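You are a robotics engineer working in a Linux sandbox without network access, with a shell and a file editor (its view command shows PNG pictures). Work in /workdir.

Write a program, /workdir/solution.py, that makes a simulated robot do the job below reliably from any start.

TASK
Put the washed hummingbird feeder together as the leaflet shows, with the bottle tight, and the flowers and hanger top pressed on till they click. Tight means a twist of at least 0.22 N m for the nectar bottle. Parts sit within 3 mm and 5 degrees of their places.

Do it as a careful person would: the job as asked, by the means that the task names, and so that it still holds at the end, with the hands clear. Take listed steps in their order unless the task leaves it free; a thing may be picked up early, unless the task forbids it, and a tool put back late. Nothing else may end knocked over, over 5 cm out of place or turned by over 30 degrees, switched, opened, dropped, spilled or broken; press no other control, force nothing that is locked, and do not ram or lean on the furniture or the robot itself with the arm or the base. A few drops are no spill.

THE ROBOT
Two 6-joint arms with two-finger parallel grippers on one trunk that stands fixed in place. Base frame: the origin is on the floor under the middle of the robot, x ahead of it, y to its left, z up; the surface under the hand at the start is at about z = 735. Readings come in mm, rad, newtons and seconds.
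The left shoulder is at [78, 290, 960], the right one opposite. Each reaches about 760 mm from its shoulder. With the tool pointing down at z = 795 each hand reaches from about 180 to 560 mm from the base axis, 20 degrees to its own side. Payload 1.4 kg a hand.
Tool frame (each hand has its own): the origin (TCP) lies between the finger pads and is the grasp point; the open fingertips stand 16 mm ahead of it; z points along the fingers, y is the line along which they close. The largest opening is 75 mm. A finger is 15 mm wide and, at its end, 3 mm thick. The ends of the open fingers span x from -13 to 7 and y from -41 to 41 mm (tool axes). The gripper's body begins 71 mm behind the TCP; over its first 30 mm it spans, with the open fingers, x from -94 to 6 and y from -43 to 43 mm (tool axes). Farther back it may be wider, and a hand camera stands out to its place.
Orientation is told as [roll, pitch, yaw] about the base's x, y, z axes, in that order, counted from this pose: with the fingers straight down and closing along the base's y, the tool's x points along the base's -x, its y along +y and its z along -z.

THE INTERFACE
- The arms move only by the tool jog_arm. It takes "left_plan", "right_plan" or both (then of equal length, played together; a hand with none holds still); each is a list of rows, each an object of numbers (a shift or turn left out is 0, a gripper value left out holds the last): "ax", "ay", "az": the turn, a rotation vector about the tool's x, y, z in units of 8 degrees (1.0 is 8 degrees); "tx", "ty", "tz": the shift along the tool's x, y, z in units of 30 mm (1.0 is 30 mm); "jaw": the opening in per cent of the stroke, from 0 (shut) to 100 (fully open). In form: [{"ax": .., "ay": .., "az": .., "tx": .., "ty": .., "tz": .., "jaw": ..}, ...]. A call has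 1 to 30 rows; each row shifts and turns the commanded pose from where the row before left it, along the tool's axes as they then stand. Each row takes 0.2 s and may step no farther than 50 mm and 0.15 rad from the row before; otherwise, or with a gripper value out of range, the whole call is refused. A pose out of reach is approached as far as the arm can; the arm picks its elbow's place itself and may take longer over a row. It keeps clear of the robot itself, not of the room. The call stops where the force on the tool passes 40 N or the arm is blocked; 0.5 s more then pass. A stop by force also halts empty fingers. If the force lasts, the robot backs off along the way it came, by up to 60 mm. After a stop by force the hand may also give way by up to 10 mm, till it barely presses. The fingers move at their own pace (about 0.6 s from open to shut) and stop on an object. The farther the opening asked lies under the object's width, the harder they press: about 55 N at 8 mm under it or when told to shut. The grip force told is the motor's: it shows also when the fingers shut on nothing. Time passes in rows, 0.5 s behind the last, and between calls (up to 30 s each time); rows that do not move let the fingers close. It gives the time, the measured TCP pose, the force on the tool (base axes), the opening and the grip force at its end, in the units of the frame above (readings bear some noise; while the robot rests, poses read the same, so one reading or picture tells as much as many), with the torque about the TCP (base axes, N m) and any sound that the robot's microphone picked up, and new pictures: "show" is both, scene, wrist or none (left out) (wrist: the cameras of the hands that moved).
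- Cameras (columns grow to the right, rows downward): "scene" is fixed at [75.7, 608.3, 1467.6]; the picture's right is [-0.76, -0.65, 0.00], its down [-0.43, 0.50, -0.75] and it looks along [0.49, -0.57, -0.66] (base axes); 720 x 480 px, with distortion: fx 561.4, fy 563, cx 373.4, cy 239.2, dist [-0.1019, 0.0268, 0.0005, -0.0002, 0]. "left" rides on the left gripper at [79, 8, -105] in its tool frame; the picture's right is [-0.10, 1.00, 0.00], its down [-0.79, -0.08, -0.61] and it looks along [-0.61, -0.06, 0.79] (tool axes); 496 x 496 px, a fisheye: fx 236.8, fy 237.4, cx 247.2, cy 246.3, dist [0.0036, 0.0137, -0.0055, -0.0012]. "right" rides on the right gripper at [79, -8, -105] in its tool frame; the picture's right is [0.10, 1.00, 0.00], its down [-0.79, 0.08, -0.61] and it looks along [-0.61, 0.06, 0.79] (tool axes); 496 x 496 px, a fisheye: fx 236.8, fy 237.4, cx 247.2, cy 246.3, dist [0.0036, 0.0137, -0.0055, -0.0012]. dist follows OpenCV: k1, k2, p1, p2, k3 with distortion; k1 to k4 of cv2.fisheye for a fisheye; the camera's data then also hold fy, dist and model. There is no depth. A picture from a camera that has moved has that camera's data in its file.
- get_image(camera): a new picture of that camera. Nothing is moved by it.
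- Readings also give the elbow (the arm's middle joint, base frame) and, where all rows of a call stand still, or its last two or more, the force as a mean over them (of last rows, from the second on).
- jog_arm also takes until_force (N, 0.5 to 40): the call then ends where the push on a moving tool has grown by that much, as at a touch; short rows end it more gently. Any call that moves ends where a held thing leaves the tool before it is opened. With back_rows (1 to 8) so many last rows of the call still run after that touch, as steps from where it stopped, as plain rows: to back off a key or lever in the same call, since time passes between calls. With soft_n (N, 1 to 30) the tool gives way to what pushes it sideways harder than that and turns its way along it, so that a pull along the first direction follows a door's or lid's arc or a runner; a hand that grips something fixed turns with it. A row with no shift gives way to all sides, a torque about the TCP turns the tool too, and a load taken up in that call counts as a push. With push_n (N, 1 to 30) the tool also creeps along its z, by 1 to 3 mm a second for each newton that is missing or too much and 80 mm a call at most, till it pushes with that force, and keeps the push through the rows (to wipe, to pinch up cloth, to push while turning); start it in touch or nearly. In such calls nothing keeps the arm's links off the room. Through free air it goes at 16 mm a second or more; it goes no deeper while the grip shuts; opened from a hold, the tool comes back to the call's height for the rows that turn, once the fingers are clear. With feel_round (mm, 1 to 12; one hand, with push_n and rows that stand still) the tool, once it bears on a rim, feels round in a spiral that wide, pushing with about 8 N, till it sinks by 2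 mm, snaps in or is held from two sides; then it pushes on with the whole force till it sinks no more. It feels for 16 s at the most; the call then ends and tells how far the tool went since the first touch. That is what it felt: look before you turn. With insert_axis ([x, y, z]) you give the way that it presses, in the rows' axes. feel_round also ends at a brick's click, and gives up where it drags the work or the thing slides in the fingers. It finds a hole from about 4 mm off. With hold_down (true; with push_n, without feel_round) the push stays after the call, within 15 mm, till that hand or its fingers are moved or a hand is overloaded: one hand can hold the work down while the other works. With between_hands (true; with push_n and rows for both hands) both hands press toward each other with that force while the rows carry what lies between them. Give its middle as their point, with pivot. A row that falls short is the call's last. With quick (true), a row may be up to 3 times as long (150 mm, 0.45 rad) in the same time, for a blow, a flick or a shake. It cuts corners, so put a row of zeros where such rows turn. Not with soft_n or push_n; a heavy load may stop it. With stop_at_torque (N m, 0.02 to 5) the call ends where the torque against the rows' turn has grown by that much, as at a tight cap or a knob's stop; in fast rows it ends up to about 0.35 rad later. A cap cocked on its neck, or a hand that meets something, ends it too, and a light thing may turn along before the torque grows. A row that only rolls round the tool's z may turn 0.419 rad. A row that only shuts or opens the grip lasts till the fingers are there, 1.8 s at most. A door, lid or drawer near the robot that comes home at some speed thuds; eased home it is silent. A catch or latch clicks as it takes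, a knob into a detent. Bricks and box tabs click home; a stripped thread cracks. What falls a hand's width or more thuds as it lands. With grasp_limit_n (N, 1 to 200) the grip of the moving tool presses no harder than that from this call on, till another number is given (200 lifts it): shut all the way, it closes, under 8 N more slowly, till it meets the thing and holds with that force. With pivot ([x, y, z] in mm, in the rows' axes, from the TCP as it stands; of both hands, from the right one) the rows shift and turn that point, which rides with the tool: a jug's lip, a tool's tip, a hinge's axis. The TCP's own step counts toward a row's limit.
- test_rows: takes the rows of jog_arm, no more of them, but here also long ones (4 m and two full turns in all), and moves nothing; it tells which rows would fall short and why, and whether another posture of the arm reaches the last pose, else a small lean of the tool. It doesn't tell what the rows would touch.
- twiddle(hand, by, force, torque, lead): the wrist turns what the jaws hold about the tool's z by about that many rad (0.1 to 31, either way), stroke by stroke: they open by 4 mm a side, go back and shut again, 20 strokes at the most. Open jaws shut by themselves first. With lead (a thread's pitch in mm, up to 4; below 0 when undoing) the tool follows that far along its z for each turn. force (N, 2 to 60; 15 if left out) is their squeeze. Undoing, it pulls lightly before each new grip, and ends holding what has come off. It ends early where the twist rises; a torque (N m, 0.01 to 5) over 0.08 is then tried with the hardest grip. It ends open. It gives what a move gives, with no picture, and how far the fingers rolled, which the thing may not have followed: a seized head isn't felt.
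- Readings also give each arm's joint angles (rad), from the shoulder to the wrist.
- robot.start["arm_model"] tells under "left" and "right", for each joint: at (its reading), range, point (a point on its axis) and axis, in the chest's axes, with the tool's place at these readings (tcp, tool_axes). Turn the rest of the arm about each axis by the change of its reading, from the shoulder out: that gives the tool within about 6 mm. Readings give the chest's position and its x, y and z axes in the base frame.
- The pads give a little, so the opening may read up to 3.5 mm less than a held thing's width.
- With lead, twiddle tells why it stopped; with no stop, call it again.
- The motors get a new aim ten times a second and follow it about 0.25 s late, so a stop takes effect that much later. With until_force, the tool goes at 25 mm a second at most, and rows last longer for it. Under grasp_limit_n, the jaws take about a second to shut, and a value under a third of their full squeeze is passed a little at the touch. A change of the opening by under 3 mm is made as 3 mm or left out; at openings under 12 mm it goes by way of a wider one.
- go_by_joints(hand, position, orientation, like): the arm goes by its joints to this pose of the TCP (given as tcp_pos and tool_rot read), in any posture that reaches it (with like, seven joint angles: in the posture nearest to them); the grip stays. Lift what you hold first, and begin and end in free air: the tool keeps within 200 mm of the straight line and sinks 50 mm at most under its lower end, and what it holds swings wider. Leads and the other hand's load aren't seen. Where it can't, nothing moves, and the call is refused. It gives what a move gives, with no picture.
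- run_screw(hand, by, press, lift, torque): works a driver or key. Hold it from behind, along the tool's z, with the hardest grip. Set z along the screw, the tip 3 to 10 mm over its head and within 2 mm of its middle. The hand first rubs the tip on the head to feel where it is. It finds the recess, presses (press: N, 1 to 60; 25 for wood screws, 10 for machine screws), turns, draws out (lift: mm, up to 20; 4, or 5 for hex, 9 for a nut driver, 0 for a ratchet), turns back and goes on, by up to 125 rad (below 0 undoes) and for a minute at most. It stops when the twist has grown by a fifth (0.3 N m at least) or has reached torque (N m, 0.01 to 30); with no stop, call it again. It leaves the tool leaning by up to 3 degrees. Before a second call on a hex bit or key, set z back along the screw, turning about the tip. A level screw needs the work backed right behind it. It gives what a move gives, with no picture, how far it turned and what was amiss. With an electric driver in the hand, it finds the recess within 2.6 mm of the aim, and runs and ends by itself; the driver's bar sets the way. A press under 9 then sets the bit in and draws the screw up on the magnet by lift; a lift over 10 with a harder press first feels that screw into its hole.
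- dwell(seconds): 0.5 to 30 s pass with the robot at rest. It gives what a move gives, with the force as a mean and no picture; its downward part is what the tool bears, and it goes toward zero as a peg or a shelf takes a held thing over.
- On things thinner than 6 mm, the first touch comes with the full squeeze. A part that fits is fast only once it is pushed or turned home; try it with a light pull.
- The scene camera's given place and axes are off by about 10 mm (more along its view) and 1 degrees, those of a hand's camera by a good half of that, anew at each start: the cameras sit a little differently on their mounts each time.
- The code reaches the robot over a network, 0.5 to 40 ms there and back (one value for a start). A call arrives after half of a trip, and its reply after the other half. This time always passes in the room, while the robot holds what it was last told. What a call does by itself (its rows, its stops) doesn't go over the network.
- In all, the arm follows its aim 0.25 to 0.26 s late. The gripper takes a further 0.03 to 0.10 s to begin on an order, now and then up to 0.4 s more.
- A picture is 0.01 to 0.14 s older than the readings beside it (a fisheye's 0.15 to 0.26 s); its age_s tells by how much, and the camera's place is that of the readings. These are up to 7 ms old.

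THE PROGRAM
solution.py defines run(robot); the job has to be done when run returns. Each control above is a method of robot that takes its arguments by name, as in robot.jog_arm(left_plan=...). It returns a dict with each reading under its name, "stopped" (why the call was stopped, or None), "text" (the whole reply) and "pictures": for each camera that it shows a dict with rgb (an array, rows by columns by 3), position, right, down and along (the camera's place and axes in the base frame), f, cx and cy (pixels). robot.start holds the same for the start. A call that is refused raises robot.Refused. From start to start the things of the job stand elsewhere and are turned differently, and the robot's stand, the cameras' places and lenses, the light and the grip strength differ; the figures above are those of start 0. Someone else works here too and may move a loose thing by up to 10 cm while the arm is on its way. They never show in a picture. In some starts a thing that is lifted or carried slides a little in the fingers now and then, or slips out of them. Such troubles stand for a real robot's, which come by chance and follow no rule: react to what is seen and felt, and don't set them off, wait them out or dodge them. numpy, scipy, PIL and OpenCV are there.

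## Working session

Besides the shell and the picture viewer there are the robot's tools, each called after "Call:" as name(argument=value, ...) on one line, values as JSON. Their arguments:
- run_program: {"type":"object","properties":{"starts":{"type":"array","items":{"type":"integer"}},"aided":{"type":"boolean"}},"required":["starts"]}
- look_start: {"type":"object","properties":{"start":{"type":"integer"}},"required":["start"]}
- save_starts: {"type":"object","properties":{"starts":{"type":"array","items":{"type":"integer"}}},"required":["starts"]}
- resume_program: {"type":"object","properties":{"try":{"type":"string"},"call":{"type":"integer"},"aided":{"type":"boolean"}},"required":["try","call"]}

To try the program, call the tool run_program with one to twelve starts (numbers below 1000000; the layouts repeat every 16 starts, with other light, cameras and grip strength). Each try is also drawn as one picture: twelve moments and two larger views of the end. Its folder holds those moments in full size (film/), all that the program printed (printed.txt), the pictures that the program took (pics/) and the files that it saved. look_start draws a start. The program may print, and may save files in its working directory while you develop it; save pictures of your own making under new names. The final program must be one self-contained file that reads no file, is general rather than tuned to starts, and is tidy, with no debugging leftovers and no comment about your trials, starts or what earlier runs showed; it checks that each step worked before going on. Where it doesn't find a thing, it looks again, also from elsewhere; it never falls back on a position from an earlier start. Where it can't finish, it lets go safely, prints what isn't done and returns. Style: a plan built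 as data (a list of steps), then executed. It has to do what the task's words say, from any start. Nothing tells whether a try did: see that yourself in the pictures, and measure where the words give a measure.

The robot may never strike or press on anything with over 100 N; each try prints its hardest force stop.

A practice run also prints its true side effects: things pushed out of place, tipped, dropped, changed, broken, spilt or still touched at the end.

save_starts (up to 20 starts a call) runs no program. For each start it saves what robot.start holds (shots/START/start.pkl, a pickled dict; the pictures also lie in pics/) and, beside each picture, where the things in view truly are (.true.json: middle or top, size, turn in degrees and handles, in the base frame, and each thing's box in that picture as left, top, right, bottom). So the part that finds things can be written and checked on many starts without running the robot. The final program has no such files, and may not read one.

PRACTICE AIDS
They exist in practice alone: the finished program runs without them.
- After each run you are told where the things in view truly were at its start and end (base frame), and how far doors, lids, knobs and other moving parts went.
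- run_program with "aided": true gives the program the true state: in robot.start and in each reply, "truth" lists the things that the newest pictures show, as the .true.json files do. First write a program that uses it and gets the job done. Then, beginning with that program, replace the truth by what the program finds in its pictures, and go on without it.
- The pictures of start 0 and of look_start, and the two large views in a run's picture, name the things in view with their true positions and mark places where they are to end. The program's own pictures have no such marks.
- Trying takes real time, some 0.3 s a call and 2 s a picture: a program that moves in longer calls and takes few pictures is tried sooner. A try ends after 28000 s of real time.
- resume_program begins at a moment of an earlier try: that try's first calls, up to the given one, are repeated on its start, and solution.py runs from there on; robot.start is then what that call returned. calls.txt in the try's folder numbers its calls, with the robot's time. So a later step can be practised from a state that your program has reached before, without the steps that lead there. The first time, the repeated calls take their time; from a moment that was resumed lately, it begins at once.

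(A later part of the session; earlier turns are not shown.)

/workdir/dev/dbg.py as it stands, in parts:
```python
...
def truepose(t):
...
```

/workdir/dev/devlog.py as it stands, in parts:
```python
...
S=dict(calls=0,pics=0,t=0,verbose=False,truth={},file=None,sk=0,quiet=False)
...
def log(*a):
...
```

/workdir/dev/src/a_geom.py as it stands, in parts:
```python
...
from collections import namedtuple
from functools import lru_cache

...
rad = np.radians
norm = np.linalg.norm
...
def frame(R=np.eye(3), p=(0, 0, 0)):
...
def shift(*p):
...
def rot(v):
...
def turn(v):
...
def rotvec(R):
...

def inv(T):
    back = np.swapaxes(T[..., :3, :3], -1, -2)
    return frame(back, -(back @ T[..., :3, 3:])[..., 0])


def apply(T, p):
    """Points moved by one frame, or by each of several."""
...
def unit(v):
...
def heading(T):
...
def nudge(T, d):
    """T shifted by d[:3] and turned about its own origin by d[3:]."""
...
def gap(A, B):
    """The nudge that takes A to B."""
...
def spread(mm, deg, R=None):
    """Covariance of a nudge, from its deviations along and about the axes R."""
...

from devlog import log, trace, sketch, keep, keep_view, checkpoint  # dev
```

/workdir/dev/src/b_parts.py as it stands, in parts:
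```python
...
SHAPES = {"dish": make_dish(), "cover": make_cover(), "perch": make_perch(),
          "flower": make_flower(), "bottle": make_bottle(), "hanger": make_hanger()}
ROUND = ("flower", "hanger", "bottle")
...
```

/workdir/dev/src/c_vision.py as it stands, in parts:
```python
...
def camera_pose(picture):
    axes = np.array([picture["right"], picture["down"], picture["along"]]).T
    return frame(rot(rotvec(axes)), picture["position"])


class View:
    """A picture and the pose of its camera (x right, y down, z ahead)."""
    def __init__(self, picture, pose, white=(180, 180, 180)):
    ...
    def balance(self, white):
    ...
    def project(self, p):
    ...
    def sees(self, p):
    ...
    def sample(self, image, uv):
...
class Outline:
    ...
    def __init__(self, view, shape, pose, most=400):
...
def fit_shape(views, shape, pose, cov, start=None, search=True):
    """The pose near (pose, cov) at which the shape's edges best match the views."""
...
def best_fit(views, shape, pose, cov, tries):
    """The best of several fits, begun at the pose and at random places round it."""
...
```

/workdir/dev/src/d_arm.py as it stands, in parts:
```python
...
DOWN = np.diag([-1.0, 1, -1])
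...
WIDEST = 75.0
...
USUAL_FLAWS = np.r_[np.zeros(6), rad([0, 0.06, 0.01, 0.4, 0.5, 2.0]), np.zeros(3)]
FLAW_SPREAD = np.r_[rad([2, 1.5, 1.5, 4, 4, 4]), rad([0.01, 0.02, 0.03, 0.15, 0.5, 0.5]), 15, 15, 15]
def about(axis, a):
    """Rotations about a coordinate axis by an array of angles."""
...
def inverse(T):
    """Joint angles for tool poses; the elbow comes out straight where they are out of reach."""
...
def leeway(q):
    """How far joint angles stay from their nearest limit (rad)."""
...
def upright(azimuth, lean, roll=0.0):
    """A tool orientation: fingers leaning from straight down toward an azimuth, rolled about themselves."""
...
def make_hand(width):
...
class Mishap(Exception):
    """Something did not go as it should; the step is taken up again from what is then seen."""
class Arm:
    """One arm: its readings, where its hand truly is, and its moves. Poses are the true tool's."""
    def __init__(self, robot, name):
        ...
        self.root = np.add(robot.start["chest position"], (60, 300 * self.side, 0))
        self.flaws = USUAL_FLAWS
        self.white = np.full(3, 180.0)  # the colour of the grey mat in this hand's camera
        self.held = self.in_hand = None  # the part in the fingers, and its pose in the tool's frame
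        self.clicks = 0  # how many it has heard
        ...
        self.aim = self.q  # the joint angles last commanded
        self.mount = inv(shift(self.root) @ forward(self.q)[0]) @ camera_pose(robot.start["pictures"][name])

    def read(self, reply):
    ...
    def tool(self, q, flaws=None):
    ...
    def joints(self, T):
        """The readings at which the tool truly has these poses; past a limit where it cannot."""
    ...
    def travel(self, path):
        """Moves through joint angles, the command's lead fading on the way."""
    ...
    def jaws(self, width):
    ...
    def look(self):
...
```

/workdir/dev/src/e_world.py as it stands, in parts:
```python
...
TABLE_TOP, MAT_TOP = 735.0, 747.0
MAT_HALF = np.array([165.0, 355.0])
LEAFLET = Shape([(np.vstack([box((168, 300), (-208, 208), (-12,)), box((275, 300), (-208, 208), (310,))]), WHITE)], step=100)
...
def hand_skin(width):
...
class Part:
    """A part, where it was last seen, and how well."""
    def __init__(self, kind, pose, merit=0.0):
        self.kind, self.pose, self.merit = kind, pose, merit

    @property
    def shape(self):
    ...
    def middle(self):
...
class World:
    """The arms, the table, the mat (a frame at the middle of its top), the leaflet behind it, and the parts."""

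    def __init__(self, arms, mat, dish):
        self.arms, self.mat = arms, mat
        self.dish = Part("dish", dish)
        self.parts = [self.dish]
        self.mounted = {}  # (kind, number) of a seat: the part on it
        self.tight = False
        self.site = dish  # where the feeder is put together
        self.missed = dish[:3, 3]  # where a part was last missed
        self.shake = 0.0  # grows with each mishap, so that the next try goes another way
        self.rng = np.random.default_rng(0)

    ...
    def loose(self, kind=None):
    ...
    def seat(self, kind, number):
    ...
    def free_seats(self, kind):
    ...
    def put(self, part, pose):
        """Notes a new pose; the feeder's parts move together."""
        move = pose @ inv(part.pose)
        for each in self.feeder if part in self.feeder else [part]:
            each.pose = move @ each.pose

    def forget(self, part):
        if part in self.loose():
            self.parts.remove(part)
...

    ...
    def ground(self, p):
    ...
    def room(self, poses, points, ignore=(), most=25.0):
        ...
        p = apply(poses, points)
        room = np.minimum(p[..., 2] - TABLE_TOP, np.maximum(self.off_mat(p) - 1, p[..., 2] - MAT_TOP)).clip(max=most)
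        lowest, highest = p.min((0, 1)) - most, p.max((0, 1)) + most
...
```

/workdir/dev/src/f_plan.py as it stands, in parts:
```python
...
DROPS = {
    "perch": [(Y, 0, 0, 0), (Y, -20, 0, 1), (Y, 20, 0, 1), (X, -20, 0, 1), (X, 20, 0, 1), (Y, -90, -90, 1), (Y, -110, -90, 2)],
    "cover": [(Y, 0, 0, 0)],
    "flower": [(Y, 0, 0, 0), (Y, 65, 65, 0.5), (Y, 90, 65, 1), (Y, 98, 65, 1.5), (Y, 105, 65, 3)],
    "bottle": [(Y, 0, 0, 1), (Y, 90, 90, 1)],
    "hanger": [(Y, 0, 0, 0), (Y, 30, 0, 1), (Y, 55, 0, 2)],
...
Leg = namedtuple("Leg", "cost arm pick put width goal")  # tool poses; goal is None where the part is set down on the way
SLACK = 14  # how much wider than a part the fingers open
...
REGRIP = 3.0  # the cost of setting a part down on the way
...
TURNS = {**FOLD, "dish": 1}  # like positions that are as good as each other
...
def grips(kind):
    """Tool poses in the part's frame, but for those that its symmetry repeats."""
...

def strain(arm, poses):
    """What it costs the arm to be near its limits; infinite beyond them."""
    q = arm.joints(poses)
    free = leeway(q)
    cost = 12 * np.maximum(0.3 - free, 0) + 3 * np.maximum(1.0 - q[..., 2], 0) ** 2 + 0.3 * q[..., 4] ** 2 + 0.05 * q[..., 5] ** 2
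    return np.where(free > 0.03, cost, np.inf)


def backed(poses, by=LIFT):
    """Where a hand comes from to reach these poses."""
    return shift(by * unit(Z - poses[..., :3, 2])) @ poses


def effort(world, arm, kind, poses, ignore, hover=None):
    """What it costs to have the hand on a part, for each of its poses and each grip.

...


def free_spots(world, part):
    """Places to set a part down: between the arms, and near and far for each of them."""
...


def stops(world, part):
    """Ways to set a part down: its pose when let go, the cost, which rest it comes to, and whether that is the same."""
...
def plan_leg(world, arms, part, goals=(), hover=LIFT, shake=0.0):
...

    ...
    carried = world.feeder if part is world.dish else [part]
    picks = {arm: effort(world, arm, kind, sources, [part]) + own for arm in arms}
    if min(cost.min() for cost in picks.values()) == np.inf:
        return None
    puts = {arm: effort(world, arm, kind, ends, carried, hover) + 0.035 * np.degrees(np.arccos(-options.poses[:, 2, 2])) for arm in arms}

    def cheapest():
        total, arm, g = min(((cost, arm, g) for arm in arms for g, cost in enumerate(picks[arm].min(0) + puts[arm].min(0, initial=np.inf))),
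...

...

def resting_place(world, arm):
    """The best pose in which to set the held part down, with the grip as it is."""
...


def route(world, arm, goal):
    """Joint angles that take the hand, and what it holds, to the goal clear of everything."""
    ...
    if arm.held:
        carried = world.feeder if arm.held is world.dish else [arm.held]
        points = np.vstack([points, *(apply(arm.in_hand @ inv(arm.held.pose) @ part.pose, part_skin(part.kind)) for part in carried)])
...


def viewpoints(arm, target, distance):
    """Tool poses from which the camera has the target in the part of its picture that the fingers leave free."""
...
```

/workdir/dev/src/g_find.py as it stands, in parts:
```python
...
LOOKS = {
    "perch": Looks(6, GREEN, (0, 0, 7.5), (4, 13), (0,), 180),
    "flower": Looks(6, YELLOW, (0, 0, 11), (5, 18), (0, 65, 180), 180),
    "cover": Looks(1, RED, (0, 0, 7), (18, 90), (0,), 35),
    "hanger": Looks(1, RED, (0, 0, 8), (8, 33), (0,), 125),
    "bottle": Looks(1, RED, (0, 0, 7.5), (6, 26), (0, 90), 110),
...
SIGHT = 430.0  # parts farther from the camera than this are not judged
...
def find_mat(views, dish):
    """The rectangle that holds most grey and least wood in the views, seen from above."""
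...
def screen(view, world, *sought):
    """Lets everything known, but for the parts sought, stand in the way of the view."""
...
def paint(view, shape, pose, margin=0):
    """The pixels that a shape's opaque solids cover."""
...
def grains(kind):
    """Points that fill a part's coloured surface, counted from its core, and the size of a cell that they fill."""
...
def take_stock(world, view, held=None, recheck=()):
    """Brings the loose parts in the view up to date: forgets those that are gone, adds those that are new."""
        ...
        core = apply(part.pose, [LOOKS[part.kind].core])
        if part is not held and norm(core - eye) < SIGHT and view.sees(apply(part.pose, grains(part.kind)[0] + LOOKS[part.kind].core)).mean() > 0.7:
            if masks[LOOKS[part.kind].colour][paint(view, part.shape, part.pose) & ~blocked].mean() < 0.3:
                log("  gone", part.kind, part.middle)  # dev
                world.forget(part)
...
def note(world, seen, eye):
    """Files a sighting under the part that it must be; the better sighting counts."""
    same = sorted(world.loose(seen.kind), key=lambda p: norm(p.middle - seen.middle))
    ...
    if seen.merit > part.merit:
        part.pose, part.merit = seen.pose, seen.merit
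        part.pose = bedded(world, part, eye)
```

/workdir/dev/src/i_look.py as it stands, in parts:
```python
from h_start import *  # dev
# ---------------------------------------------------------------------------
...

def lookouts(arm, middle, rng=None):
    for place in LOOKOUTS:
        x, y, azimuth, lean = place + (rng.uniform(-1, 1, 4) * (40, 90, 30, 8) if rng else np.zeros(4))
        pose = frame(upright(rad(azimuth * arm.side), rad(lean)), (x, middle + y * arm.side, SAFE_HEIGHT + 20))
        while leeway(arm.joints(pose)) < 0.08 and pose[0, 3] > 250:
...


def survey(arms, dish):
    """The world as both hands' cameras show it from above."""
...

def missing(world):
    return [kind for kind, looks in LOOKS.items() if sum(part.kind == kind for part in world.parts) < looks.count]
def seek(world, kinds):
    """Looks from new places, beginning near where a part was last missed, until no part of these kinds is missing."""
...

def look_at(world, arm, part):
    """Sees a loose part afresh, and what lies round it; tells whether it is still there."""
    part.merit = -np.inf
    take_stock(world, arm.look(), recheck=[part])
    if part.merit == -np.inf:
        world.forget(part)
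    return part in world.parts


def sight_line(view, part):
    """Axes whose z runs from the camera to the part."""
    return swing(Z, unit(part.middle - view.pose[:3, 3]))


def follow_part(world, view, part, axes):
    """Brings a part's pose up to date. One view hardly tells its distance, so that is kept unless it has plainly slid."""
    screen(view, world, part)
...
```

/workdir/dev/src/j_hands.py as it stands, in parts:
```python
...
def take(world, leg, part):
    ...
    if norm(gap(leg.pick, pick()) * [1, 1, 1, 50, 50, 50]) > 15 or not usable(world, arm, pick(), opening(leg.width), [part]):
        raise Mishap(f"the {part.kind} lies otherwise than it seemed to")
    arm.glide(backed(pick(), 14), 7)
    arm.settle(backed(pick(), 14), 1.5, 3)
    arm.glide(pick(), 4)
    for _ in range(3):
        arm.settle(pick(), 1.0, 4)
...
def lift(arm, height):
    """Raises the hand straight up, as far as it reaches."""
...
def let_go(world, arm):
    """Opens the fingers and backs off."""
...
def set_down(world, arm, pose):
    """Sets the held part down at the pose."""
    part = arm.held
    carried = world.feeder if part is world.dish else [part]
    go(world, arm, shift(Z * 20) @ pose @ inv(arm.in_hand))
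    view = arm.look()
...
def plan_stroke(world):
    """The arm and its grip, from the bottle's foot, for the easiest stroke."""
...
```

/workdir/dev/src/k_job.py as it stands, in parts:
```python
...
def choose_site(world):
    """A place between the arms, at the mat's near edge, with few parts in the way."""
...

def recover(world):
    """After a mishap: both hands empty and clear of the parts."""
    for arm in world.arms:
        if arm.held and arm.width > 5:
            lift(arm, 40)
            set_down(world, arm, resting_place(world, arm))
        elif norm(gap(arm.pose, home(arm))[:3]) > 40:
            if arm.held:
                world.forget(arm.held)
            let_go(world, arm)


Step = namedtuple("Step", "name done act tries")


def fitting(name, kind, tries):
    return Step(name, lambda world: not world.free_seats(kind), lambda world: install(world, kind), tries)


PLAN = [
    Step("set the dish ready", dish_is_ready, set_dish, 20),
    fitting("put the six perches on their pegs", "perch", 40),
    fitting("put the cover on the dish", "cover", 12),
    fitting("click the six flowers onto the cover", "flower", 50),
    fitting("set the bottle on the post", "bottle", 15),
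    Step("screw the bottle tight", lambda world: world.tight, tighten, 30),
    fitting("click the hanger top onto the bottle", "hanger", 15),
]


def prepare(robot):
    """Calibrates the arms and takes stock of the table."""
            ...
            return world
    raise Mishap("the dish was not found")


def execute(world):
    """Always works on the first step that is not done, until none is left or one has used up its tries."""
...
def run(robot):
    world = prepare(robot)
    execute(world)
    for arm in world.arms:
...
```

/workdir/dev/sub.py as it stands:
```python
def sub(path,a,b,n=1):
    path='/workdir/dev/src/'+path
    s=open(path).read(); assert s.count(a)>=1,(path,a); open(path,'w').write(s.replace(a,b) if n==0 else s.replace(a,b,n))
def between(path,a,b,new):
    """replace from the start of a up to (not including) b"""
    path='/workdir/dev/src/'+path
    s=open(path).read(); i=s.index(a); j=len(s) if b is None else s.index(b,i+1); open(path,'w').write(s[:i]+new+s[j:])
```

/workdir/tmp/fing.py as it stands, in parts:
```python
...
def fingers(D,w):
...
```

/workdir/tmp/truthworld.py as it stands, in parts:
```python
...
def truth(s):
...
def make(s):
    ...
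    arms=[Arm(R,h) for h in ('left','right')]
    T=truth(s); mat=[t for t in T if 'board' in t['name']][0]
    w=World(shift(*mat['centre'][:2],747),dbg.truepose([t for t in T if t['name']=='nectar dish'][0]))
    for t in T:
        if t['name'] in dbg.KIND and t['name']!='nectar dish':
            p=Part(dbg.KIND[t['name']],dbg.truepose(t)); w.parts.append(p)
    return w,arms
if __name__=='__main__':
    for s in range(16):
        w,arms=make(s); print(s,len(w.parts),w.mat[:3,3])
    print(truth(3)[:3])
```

View /workdir/tmp/v.png

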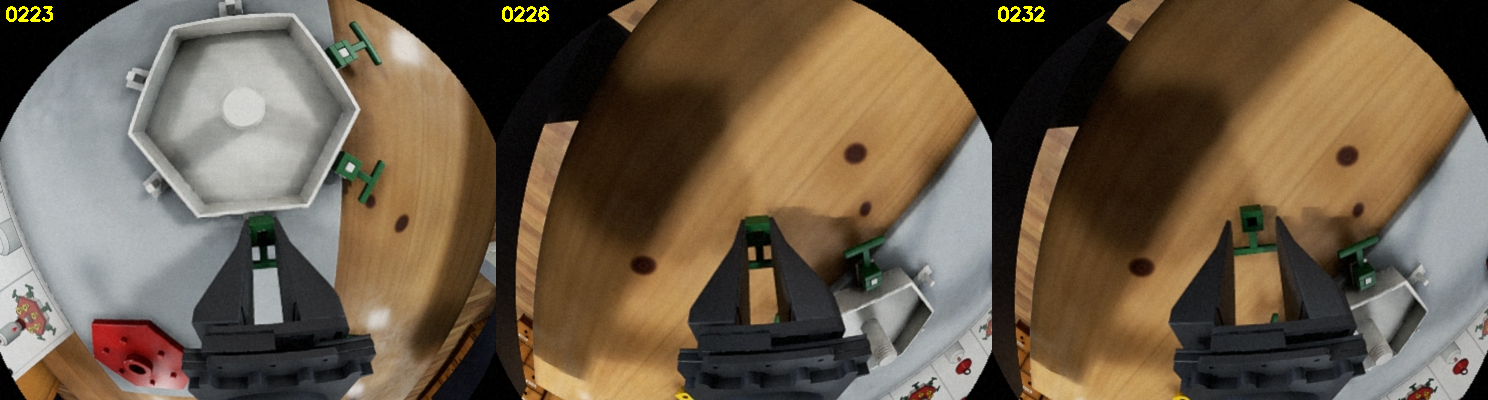

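```bash
cd /workdir && for r in 034_start1 034_start3; do echo $r; grep -B3 "MISHAP.*\(gone\|perch is not\)" runs/$r/log.txt | sed 's/  */ /g; s/\[ /[/g' | cut -c1-260; done
```

```text
034_start1
[174] gone perch [487.9 252.5 754.7]
[174] guess perch [556.7 244.2 755. ] [(1, 67, 99, 99), (1, 67, 99, 100), (126, 25, 1, 63), (163, 45, 47, 95), (89, 30, 11, 65), (1, 67, 100, 99)] 0.75 249
[174] seen perch [548.8 235.1 755.4] 0.67 0.50 was -inf
[174] MISHAP the perch is gone from its place
034_start3
[111] ==== STEP set the dish ready t 274.10 cpu 132 wall 120
[113] leg bottle [577.5 -202.8 775.9] 88.30 right 1.26 None [267.4 -148.8 765.4] 21.70 20.00
[117] guess bottle [588.5 -140.7 755. ] [(89, 9, -48, -117075), (91, 21, -9, -140443), (90, 7, -57, -85665), (91, 11, -55, -127277), (90, 27, 8, -85832), (79, 13, -45, -143751), (85, 13, -48, -101735), (95, 20, -17, -169188), (88, 12, -34, -120005), (89, 53, 1
[117] MISHAP the bottle is gone from its place
--
[178] gone perch [332.5 137.1 742.6]
[178] guess perch [345.8 136.9 755. ] [(1, 82, 98, 98), (2, 82, 99, 97), (167, 65, 70, 100), (69, 53, 54, 97), (116, 21, -6, 72), (135, 26, 2, 81), (1, 81, 98, 98)] 0.59 174
[178] seen perch [333.4 144.9 750.1] 1.13 0.68 was -inf
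[178] MISHAP the perch is gone from its place
--
[183] seen perch [334.5 144.6 749.3] 1.45 0.72 was -inf
[183] found [1.2 -0.7 0.1 0.3 0.2 -0.3]
[193] follow perch 0.06 0.08 180 [-0.1 -1.6 -0.4 0.8 1.2 -0.7]
[193] MISHAP the perch is not where it should be
--
[198] gone perch [331.6 145.9 743. ]
[198] guess perch [292.8 171.4 755. ] [(1, 89, 98, 99), (96, 42, 33, 93), (89, 62, 38, 74), (2, 89, 100, 98), (1, 89, 98, 100), (163, 79, 88, 97)] 0.67 186
[198] seen perch [281. 178. 751.2] 1.02 0.71 was -inf
[198] MISHAP the perch is gone from its place
--
[264] gone perch [274.6 181.3 742.8]
[264] guess perch [283.6 168.3 755. ] [(1, 87, 99, 98), (2, 87, 100, 98), (161, 70, 73, 100), (131, 56, 52, 94), (134, 57, 54, 96), (87, 49, 23, 52), (1, 87, 99, 97)] 0.73 209
[264] seen perch [277. 172. 746.8] 0.72 0.76 was -inf
[264] MISHAP the perch is gone from its place
```

```bash
cd /workdir && python - <<'E'
import sys; sys.path.insert(0,'/workdir/dev')
from sub import *
sub('a_geom.py','''def inv(T):''','''def trued(T):
    """The frame, rid of rounding errors."""
    return frame(rot(rotvec(T)), T[:3, 3])


def inv(T):''')
sub('c_vision.py','''    axes = np.array([picture["right"], picture["down"], picture["along"]]).T
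    return frame(rot(rotvec(axes)), picture["position"])''','''    return trued(frame(np.array([picture["right"], picture["down"], picture["along"]]).T, picture["position"]))''')
sub('e_world.py','each.pose = move @ each.pose','each.pose = trued(move @ each.pose)')
sub('e_world.py','''    def __init__(self, arms, mat, dish):
        self.arms, self.mat = arms, mat
        self.dish = Part("dish", dish)
''','''    def __init__(self, arms):
        self.arms = arms
        self.floor = UNSEEN  # the hands stay above this
        self.mat = self.site = shift(570, 0, MAT_TOP)  # the site is where the feeder is put together
        self.dish = Part("dish", self.site)
''')
sub('e_world.py','''        self.site = dish  # where the feeder is put together
        self.missed = dish[:3, 3]  # where a part was last missed
''','''        self.missed = self.site[:3, 3]  # where a part was last missed
''')
sub('e_world.py','np.minimum(p[..., 2] - TABLE_TOP,','np.minimum(p[..., 2] - self.floor,')
sub('e_world.py','''MAT_HALF = ''','''UNSEEN = 895.0  # nothing on the table is higher than this
MAT_HALF = ''')
sub('e_world.py','''        self.kind, self.pose, self.merit = kind, pose, merit
''','''        self.kind, self.pose, self.merit = kind, pose, merit
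        self.seen = pose  # as the camera has it, which may be a little over or under the ground
''')
sub('e_world.py','''    def forget(self, part):
        if part in self.loose():''','''    def carried(self, part):
        """What moves with a part."""
        return self.feeder if part in self.feeder else [part]

    def forget(self, part):
        if part in self.loose():''')
sub('e_world.py','for each in self.feeder if part in self.feeder else [part]:','for each in self.carried(part):')
sub('f_plan.py','    carried = world.feeder if part is world.dish else [part]\n','')
sub('f_plan.py','ends, carried, hover)','ends, world.carried(part), hover)')
sub('f_plan.py','carried = world.feeder if arm.held is world.dish else [arm.held]','carried = world.carried(arm.held)')
sub('j_hands.py','''    part = arm.held
    carried = world.feeder if part is world.dish else [part]
''','''    part, carried = arm.held, world.carried(arm.held)
''')
# stock
sub('g_find.py','''        if part is not held and norm(core - eye) < SIGHT and view.sees(apply(part.pose, grains(part.kind)[0] + LOOKS[part.kind].core)).mean() > 0.7:
            if masks[LOOKS[part.kind].colour][paint(view, part.shape, part.pose) & ~blocked].mean() < 0.3:
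''','''        in_view = view.sees(apply(part.pose, grains(part.kind)[0] + LOOKS[part.kind].core)).mean() > 0.7
        if in_view and part not in (held, *recheck) and norm(core - eye) < SIGHT:
            near = cv2.dilate(masks[LOOKS[part.kind].colour].astype(np.uint8), np.ones((int(3000 / norm(core - eye)),) * 2))
            if near[paint(view, part.shape, part.pose) & ~blocked].mean() < 0.4:
''')
sub('g_find.py','''        part.pose, part.merit = seen.pose, seen.merit
''','''        part.pose, part.seen, part.merit = seen.pose, seen.pose, seen.merit
''')
# planner speed
between('f_plan.py','def strain(','def backed(','''def strain(arm, poses):
    """What it costs the arm to be near its limits; infinite beyond them."""
    q = inverse(shift(-arm.root - arm.flaws[12:]) @ poses) - arm.flaws[:6]
    free = leeway(q)
    cost = 12 * np.maximum(0.3 - free, 0) + 3 * np.maximum(1.0 - q[..., 2], 0) ** 2 + 0.3 * q[..., 4] ** 2 + 0.05 * q[..., 5] ** 2
    return np.where(free > 0.05, cost, np.inf)


def crowding(room):
    """What it costs the hand to have so little room; infinite where it has none."""
    return np.where(room > 1.2, 0.3 * np.maximum(4 - room, 0) + 0.04 * np.maximum(12 - room, 0), np.inf)


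''')
between('f_plan.py','def effort(','def free_spots(','''def rough_effort(arm, kind, poses, ground, hover=None):
    """For each pose of a part on bare ground and each grip, the arm's strain and the hand's height over the ground.

    With hover, the hand comes straight down from that height."""
    options = grips(kind)
    heights = np.einsum("ni,gij->ngj", poses[:, 2], options.poses)
    room = np.zeros(heights.shape[:2])
    for width in np.unique(options.widths):
        points, g = hand_skin(int(width + SLACK)), options.widths == width
        room[:, g] = (heights[:, g, :3] @ points[ConvexHull(points).vertices].T).min(-1) + heights[:, g, 3] - np.reshape(ground, (-1, 1))
    n, g = np.nonzero(room > 1.2)
    tools, cost = poses[n] @ options.poses[g], np.full(room.shape, np.inf)
    cost[n, g] = strain(arm, tools) + 0.3 * strain(arm, backed(tools) if hover is None else shift(Z * hover) @ tools)
    return cost, room


def effort(world, arm, kind, poses, ignore, hover=None):
    """What it costs to have the hand on a part amid everything else, for each of its poses and each grip."""
    options, cost = grips(kind), rough_effort(arm, kind, poses, TABLE_TOP, hover)[0]
    for back, slack, weight in ((0, SLACK, 1), (0, 3, 0), (12, SLACK, 0)):
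        for width in np.unique(options.widths):
            pairs = np.argwhere((cost < np.inf) & (options.widths == width))
            for first in range(0, len(pairs), 200):
                n, g = pairs[first:first + 200].T
                room = world.room(backed(poses[n] @ options.poses[g], back), hand_skin(int(width + slack)), ignore, most=12)
                cost[n, g] += crowding(room if weight else np.where(room > 1.2, 12, 0))
    return cost


''')
between('f_plan.py','    def cheapest():','def resting_place(','''    exact = {arm: np.ones(len(ends), bool) for arm in arms}

    def cheapest():
        while True:
            totals = np.array([picks[arm].min(0) + puts[arm].min(0, initial=np.inf) for arm in arms])
            a, g = np.unravel_index(totals.argmin(), totals.shape)
            if totals[a, g] == np.inf:
                return None
            arm = arms[a]
            n = puts[arm][:, g].argmin()
            if exact[arm][n]:
                goal = n // TURNS[kind] if n < len(goals) * TURNS[kind] else None
                return Leg(totals[a, g], arm, sources[picks[arm][:, g].argmin()] @ options.poses[g], ends[n] @ options.poses[g], options.widths[g], goal)
            puts[arm][n], exact[arm][n] = effort(world, arm, kind, ends[n:n + 1], [part])[0] + costs[n - len(ends)], True

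    leg = cheapest()
    if kind not in DROPS or (leg and leg.cost < 1.5 * REGRIP):
        return leg
    poses, costs, rests, stays = stops(world, part)
    there = {}
    for arm in arms:
        cost, room = rough_effort(arm, kind, poses, world.ground(poses[:, :3, 3]))
        there[arm] = cost + crowding(room)
    onward = np.full(rests.max() + 1, np.inf)  # the cost from each rest on
    for _ in range(3):
        for arm in arms:
            finish = np.vstack([puts[arm], there[arm] + (costs + onward[rests])[:, None]]).min(0)
            np.minimum.at(onward, rests[stays], REGRIP + (there[arm][stays] + own + finish).min(1))
    costs = costs + (onward[rests] if len(goals) else 0)
    ends = np.concatenate([ends, poses])
    for arm in arms:
        puts[arm], exact[arm] = np.vstack([puts[arm], there[arm] + costs[:, None]]), np.r_[exact[arm], np.zeros(len(poses), bool)]
    return cheapest()


''')
sub('f_plan.py','''for arm in arms}

    exact =''','''for arm in arms}
    exact =''')
between('f_plan.py','def viewpoints(',None,'''def home(arm):
    return frame(DOWN, (240, 450 * arm.side, 975))


def is_home(arm):
    return norm(gap(arm.pose, home(arm))[:3]) < 40


def go(world, arm, goal):
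    """Takes the hand to the goal, with the other one out of the way."""
    for other in world.arms:
        if other is not arm and not is_home(other):
            other.travel(route(world, other, home(other)))
    arm.travel(route(world, arm, goal))
''')
E
cat > dev/src/h_start.py <<'E'
from f_plan import *  # dev
# ---------------------------------------------------------------------------
# Getting to know the arms: each looks at the dish from many postures
# ---------------------------------------------------------------------------


def find_mount(arm, picture):
    """Corrects the camera's place on the hand by where it sees the open fingers."""
    lever = np.eye(6)
    lever[:3, 3:] = np.cross(np.eye(3), arm.mount[:3, 3])
    fit = best_fit([View(picture, arm.mount)], make_hand(round(arm.width)), np.eye(4), lever @ spread(5, 0.5) @ lever.T, 8)
    if fit.score > 0.5:
        arm.mount = inv(fit.pose) @ arm.mount
    log("mount", arm.name, fit.score, gap(np.eye(4), fit.pose))  # dev


def search_dish(view, doubt):
    """The dish's pose, sought all over the middle of the table; doubt is the camera's error in degrees."""
    starts = [shift(x, y, MAT_TOP) @ turn(Z * rad(yaw)) for x in range(410, 720, 70) for y in range(-280, 281, 70) for yaw in (0, 30)]
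    fit = max((fit_shape([view], SHAPES["dish"], T, spread((25, 25, 6 * doubt), (doubt, doubt, 10))) for T in starts), key=lambda f: f.score)
    log("search", fit.score, fit.count, fit.pose[:3, 3])  # dev
    if fit.score > 0.33 and fit.count > 100:
        return frame(about(2, heading(fit.pose)), (*fit.pose[:2, 3], MAT_TOP))


def find_dish(robot, world):
    picture = robot.get_image(camera="scene")["pictures"]["scene"]
    dish = search_dish(View(picture, camera_pose(picture)), 0.8)
    for y, arm in itertools.product((150, 0, 250), world.arms):
        if dish is None:
            go(world, arm, frame(upright(rad(-25 * arm.side), rad(35)), (430, y * arm.side, 970)))
            dish = search_dish(arm.look(), 3)
    if dish is None:
        raise Mishap("the dish was not found")
    world.dish.pose, world.mat = dish, shift(dish[:3, 3] - 50 * X)


def vantages(world, arm, count):
    """Tool poses from which the camera sees the dish, as unlike in the joints as can be, the most ordinary first."""
    low = max(world.floor, MAT_TOP) + 40
    place = world.rng.uniform((270, -170, low), (620, 430, low + 130), (40000, 3)) * (1, arm.side, 1)
    azimuth, lean, roll = world.rng.uniform((-0.7, -0.2, -np.pi), (0.7, 1, np.pi), (len(place), 3)).T
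    T = frame(upright(azimuth + np.arctan2(*(place - arm.root).T[1::-1]), lean, roll), place)
    eye = T @ arm.mount
    seen = apply(inv(eye), [world.dish.middle])[:, 0]
    good = (abs(unit(seen)[:, 0]) < 0.45) & (abs(unit(seen)[:, 1] + 0.45) < 0.17) & (seen[:, 2] > 150)
    good &= (unit(eye[:, :3, 3] - world.dish.middle)[:, 2] > 0.5) & (leeway(arm.joints(T)) > 0.15)
    T = T[good][np.argsort(np.maximum(norm(seen[good], axis=1), 340), kind="stable")[:500]]
    T = T[world.room(T, hand_skin(75)) > 20]
    q = arm.joints(T) * [2.5, 2, 2, 1.5, 1.5, 0.7]
    chosen = [np.argmin(norm(q - np.median(q, 0), axis=1))] if len(T) else []
    while 0 < len(chosen) < count:
        chosen.append(np.argmax(norm(q[:, None] - q[chosen], axis=2).min(1)))
    order = chosen[:1]
    while left := [k for k in chosen if k not in order]:
        order.append(min(left, key=lambda k: norm(q[k] - q[order[-1]])))
    return T[order]


def solve_flaws(arm, mount, rounds):
    """Sets the arm's flaws so that all sightings (joint angles, dish from the camera) of each round agree.

    The first round's dish fixes the frame; a later one may lie a little off. Gives its pose and the worst misfit."""
    q, seen, number = map(np.array, zip(*[(*sighting, k) for k, (_, sightings) in enumerate(rounds) for sighting in sightings]))
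    noise = np.repeat([1, rad(0.3)], 3) * np.maximum(norm(seen[:, :3, 3], axis=1, keepdims=True) / 300, 1)

    def unpack(x):
        moves = np.r_[0, 0, 0, x[21:]].reshape(-1, 3) @ np.diag([6, 6, 0, 0, 0, rad(2)])[[0, 1, 5]]
        dishes = np.array([nudge(dish, move) for (dish, _), move in zip(rounds, moves)])
        return USUAL_FLAWS + x[:15] * FLAW_SPREAD, nudge(np.eye(4), x[15:21] * np.repeat([0.7, rad(0.3)], 3)) @ mount, dishes

    def misfit(x):
        flaws, camera, dishes = unpack(x)
        return np.r_[(gap(dishes[number], arm.tool(q, flaws) @ camera @ seen) / noise).ravel(), x]

    result = least_squares(misfit, np.zeros(18 + 3 * len(rounds)), loss="soft_l1")
    arm.flaws, arm.mount, dishes = unpack(result.x)
    S["res"] = result.fun[:6 * len(q)].reshape(-1, 6)  # dev
    return dishes[-1], abs(result.fun[:6 * len(q)]).max()


def calibrate(world, arm):
    """Adds a round of sightings of the dish, where it now stands, to what is known of the arm."""
    before = arm.flaws, arm.mount
    dish = frame(about(2, heading(world.dish.pose)), (*world.dish.pose[:2, 3], MAT_TOP))
    sightings, found, worst = [], dish, 0
    arm.jaws(WIDEST)
    for pose in vantages(world, arm, 8):
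        with suppress(Mishap):
            go(world, arm, pose)
        view = arm.look()
        screen(view, world, world.dish)
        doubt = (spread(20, 4), 30) if len(sightings) < 3 and not arm.rounds else (spread(8, 2), 10)
        fit = best_fit([view], SHAPES["dish"], found, *doubt)
        log("  sighting", fit.score, fit.count, gap(found, fit.pose), round(norm(view.pose[:3, 3] - dish[:3, 3])))  # dev
        if fit.score > 0.4 and fit.count > 200:
            sightings.append((arm.q, inv(view.pose) @ fit.pose))
            found, worst = solve_flaws(arm, before[1], arm.rounds + [(dish, sightings)])
    log("flaws", arm.name, len(sightings), worst, str(S["res"].std(0)), str(np.degrees(arm.flaws[:6])), arm.flaws[12:], gap(dish, found))  # dev
    if len(sightings) < 5 or worst > 7:
        arm.flaws, arm.mount = before
        raise Mishap(f"the {arm.name} hand's sightings of the dish do not agree")
    arm.rounds.append((dish, sightings))
    world.put(world.dish, found)
E
python - <<'E'
import sys; sys.path.insert(0,'/workdir/dev')
from sub import *
sub('a_geom.py','from functools import','from contextlib import suppress\nfrom functools import')
sub('a_geom.py','checkpoint  # dev','checkpoint, S  # dev')
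sub('d_arm.py','''        self.flaws = USUAL_FLAWS
''','''        self.flaws = USUAL_FLAWS
        self.rounds = []  # the sightings from which the flaws were reckoned
''')
between('i_look.py','def go(','def lookouts(','')
sub('i_look.py','SAFE_HEIGHT + 20','UNSEEN + 40')
between('i_look.py','def survey(','def missing(','''def survey(world):
    """Finds the mat and the parts, with both hands' cameras from above."""
    views, dish = [], world.dish.pose
    grey = apply(dish, np.mgrid[-120:121:8, -120:121:8, :1].reshape(3, -1).T)
    for arm in world.arms[::-1]:
        own = []
        for pose in lookouts(arm, dish[1, 3]):
            with suppress(Mishap):
                go(world, arm, pose)
            own.append(arm.look())
        colours = [view.sample(view.rgb, view.project(grey[view.sees(grey)])[None])[0] for view in own if view.sees(grey).any()]
        arm.white = np.median(np.vstack(colours), axis=0)
        for view in own:
            view.balance(arm.white)
        views += own
    world.mat = find_mat(views, dish)
    for view in views:
        take_stock(world, view, recheck=world.loose())
    seek(world, LOOKS)
    world.floor = TABLE_TOP
    log("mat", world.mat[:3, 3], np.degrees(heading(world.mat)), missing(world))  # dev


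''')
between('i_look.py','def look_at(','def sight_line(','''def look_at(world, arm, part):
    """Sees a loose part afresh, and what lies round it; tells whether it is still there."""
    part.merit, view = -np.inf, arm.look()
    take_stock(world, view, recheck=[part])
    if part.merit == -np.inf:
        screen(view, world, part)
        fit = best_fit([view], part.shape, part.pose, spread(6, 4) + spread(0, (0, 0, 20 * (part.kind in ROUND)), part.pose), 12)
        log("  by edges", part.kind, fit.score, fit.count, gap(part.pose, fit.pose))  # dev
        if fit.score > 0.42 and fit.count > 60:
            note(world, Part(part.kind, fit.pose, fit.score - 0.3), view.pose[:3, 3])
        else:
            world.forget(part)
    return part in world.parts


''')
sub('j_hands.py','''        raise Mishap(f"the {part.kind} lies otherwise than it seemed to")
''','''        raise Mishap(f"the {part.kind} lies otherwise than it seemed to")
    log("  raw", gap(part.pose, part.seen)[:3])  # dev
    if part is not world.dish:
        part.pose = part.seen
''')
between('k_job.py','def recover(','Step = ','''def recover(world):
    """Has both hands empty and clear of the parts."""
    for arm in world.arms:
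        if arm.held and arm.width > 5:
            lift(arm, 40)
            set_down(world, arm, resting_place(world, arm))
        elif arm.held or world.room(arm.pose[None], hand_skin(round(arm.width)))[0] < 8:
            world.forget(arm.held)
            let_go(world, arm)


def get_to_know(world):
    """Calibrates the arms on the dish where it first stands, and takes stock of the table."""
    for arm in world.arms:
        arm.rounds = []
        go(world, arm, home(arm))
    find_dish(world.arms[0].robot, world)
    for arm in world.arms:
        calibrate(world, arm)
    survey(world)
    world.site = choose_site(world)


def fine_tune(world):
    """Calibrates an arm again, in the low postures in which it is to work."""
    calibrate(world, min((arm for arm in world.arms if len(arm.rounds) < 2), key=is_home))


''')
sub('k_job.py','''    Step("set the dish ready", dish_is_ready, set_dish, 20),
''','''    Step("find the parts", lambda world: world.floor == TABLE_TOP, get_to_know, 4),
    Step("set the dish ready", dish_is_ready, set_dish, 20),
    Step("tune the arms to the work", lambda world: all(len(arm.rounds) > 1 for arm in world.arms), fine_tune, 6),
''')
between('k_job.py','def prepare(','def execute(','')
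sub('k_job.py','''    world = prepare(robot)
''','''    world = World([Arm(robot, name) for name in ("left", "right")])
    for arm in world.arms:
        find_mount(arm, robot.start["pictures"][arm.name])
''')
sub('f_plan.py','def route(world','def route(world')
E
python - <<'E'
p='/workdir/tmp/truthworld.py'
s=open(p).read()
s=s.replace("from h_start import *","from k_job import *")
s=s.replace("""    T=truth(s); mat=[t for t in T if 'board' in t['name']][0]
    w=World(shift(*mat['centre'][:2],747),dbg.truepose([t for t in T if t['name']=='nectar dish'][0]))
""","""    T=truth(s); w=World(arms); w.floor=TABLE_TOP; w.dish.pose=dbg.truepose([t for t in T if t['name']=='nectar dish'][0])
    def bad(y):
        w.mat=shift(570,y,747); n=0
        for t in T:
            if t['name'] in('perch','feeding flower') and t['tilt'] in(0,180): n+=(w.ground(np.array(t['centre']))==747)!=(t['centre'][2]>750)
        return n+abs(y-w.dish.pose[1,3])/500
    w.mat=shift(570,min((-60,-10,40,90,140),key=bad),747)
""")
s=s.replace("p=Part(dbg.KIND[t['name']],dbg.truepose(t)); w.parts.append(p)","p=Part(dbg.KIND[t['name']],dbg.truepose(t)); w.parts.append(p)")
s=s[:s.index("if __name__")]+'''if __name__=='__main__':
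    devlog.S['quiet']=True
    for s in range(16):
        w,arms=make(s); out=[]
        t0=time.time(); w.floor=UNSEEN
        for a in arms:
            T=vantages(w,a,8); out.append((len(T),norm((T@a.mount)[:,:3,3]-w.dish.middle,axis=1).round().astype(int).tolist(),np.ptp(a.joints(T),axis=0).round(1).tolist()))
        print(s,w.mat[:2,3],w.dish.pose[:2,3],out,round(time.time()-t0,1))
'''
open(p,'w').write(s)
E
python tmp/truthworld.py 2>&1 | sed -n '1p;3,4p;11p;14p'
```

```text
0 [570. -10.] [613.  -9.] [(8, [329, 366, 333, 357, 366, 361, 334, 349], [0.7, 0.8, 1.5, 1.3, 1.0, 3.8]), (8, [350, 354, 340, 331, 353, 361, 353, 328], [0.8, 0.9, 1.6, 1.3, 0.9, 3.7])] 0.4
2 [570.  40.] [637. 108.] [(8, [352, 352, 344, 340, 345, 346, 351, 344], [0.9, 0.8, 1.5, 1.3, 1.0, 3.7]), (8, [344, 381, 324, 291, 348, 392, 343, 399], [0.6, 0.9, 1.6, 1.3, 1.1, 3.5])] 0.4
3 [570. -60.] [600. -60.] [(8, [336, 366, 363, 367, 344, 366, 323, 349], [0.8, 0.7, 1.5, 1.2, 0.9, 3.7]), (8, [324, 313, 328, 347, 344, 300, 343, 315], [0.7, 0.8, 1.4, 1.3, 0.9, 3.6])] 0.3
10 [570. 140.] [600. 140.] [(8, [327, 338, 333, 342, 338, 341, 336, 323], [1.0, 0.9, 1.6, 1.3, 1.2, 3.6]), (8, [336, 353, 323, 336, 377, 399, 379, 378], [0.8, 0.9, 1.6, 1.4, 1.2, 3.3])] 0.3
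13 [570.  90.] [646. 109.] [(8, [304, 346, 330, 360, 347, 351, 349, 353], [0.9, 0.9, 1.7, 1.4, 1.0, 3.7]), (8, [351, 388, 328, 291, 390, 409, 407, 346], [0.6, 0.9, 1.6, 1.3, 1.1, 3.5])] 0.3
```

```bash
cd /workdir && cat > tmp/dry.py <<'E'
import sys; sys.path.insert(0,'/workdir/tmp')
from truthworld import *
import k_job
devlog.S['quiet']=True
out=[]
def take_(w,leg,part): leg.arm.held=part; out.append(f"{part.kind[0]}{part.tilt:.0f}{leg.arm.name[0].upper()}{leg.cost:.1f}{'*' if leg.goal is not None else ''}")
def fit_(w,arm,seat,pose): arm.held.pose=pose; w.mounted[seat]=arm.held; arm.held=None
def set_(w,arm,pose):
    p=arm.held; arm.held=None; w.put(p,pose)
    if p.kind!='dish':
        tilt=p.tilt; rest=min(DROPS[p.kind],key=lambda d:abs(abs(d[1])-tilt))[2]
        if abs(abs(rest)-tilt)>1:
            m=p.middle; R=rot(unit(np.cross(Z,pose[:3,2]))*rad(abs(rest)-tilt))@pose[:3,:3]
            T=frame(R,m-R@p.shape.middle); T[2,3]+=w.ground(m)-apply(T,p.shape.corners)[:,2].min(); p.pose=T
k_job.take,k_job.fit_on,k_job.set_down=take_,fit_,set_
for s in map(int,sys.argv[1:]):
    w,arms=make(s); w.site=choose_site(w); out.clear(); t0=time.time()
    for a in arms: a.rounds=[0,0]
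    for p in w.loose():
        if p.kind in('hanger','perch','cover') and 0<p.tilt<80:  # tilt direction unknown: lay flat
            p.pose=frame(about(2,heading(p.pose)),(*p.pose[:2,3],w.ground(p.middle)))
    for n in range(70):
        step=next((st for st in PLAN if not st.done(w)),None)
        if not step: break
        if 'screw' in step.name:
            arm,g=plan_stroke(w); w.tight=True; continue
        try: step.act(w)
        except Mishap as m:
            out.append(f'!{m}')
            kind=str(m).split()[1]
            if kind not in JOINTS: break
            for p in w.loose(kind): out.append(str(p.middle.round())); seat=(kind,w.free_seats(kind)[0]); p.pose=w.seat(*seat); w.mounted[seat]=p
    print(s,round(w.site[1,3]),len(out),'legs',round(time.time()-t0),'s:',' '.join(out),flush=True)
E
(OMP_NUM_THREADS=1 OPENBLAS_NUM_THREADS=1 timeout 560 python tmp/dry.py 0 1 2 3 > tmp/d1.txt 2>&1 &  OMP_NUM_THREADS=1 OPENBLAS_NUM_THREADS=1 timeout 560 python tmp/dry.py 7 8 10 13 > tmp/d2.txt 2>&1; wait); cat tmp/d1.txt tmp/d2.txt
```

```text
0 15 17 legs 34 s: d0R1.4* p0R1.0* p0L4.4* p0L1.1* p0L2.4* d0L0.6* p0L2.0* p0L3.5* c0L1.3* f0R0.6* f0R0.9* f0R0.7* f0R1.4* f0R1.5* f0R1.6* b0R1.3* h0R2.2*
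1 -15 21 legs 33 s: d0L1.4* p0L0.9* p0L5.7 p0R1.1* p0L2.3* p0L6.0 p0R2.1* d0R0.6* p0L1.0* p0L6.0 p0R2.2* c0L1.3* f0R0.7* f0R0.6* f0R0.5* f0R1.2* f0R1.3* f180R6.8 f65L1.7* b0R1.4* h0R2.1*
2 0 22 legs 33 s: f0R0.5 d0L1.3* p0L1.2* p0L2.2* p0L7.2 p0R2.1* p0L2.2* d0L0.8* p0L1.1* p0L11.2 p0R2.1* c0L1.3* f7R1.2* f0R0.7* f0R0.6* f0R1.3* f0R1.3* f0R1.5* b90R6.0 b90L2.0* !no hanger can be taken [ 636. -339.  756.]
3 -10 23 legs 32 s: p0L1.0 p0L0.9 d0R1.1* p0L1.0* p0R1.4* p0L2.4* p0L6.0 p0R2.1* d0R0.7* p0L2.2* p0L6.3 p0R2.1* c0L1.3* f0R1.0* f0R0.5* f0R0.7* f0R1.2* f0R1.3* f180R6.8 f65L1.7* b89R2.0* !no hanger can be taken [ 671. -448.  756.]
7 0 22 legs 34 s: f0R0.4 d0R1.3* p0L2.1* p0L1.1* p0L2.4* p0L6.0 p0R2.2* d0L0.8* !no perch can be taken [545. 366. 742.] [388. 127. 742.] c0L1.6* f0R0.5* f0R0.5* f0R0.7* f0R2.3* !no flower can be taken [ 779. -284.  743.] [ 544. -380.  746.] b90R6.0 b90L2.0* h0R2.2*
8 20 21 legs 31 s: d0L1.2* p0L2.1* p90L7.1 p0L1.1* p0L2.2* p0L6.0 p0R2.2* d0L0.5* p0L1.2* !no perch can be taken [391.  78. 742.] c0L1.3* f0R0.7* f0R0.7* f0R1.2* f0R1.3* f0R2.5* f0R1.5* b90R2.4* !no hanger can be taken [ 601. -337.  756.]
10 45 22 legs 32 s: f0L0.5 b90R1.3 d0L0.9* p0L2.1* p0L1.5* p0L2.2* p0L6.1 p0R2.1* d0L0.3* p0L1.5* !no perch can be taken [387. 301. 742.] c0L1.6* f0R0.9* f0L0.5* f0R0.8* f0L0.5* f0R1.6* f180R6.8 f65R2.6* b90L1.8* h0R3.0*
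13 15 22 legs 32 s: f0R0.4 b90L1.5 d0L1.3* p0L2.1* p0L2.2* p0L2.2* p0L4.0* d0L0.6* p0L2.8* !no perch can be taken [392. 162. 742.] c0L1.3* f0R0.7* f0R0.6* f0R0.6* f0R1.4* f180R6.7 f65L1.3* !no flower can be taken [ 780. -211.  743.] b0L0.7* h0R2.2*
```

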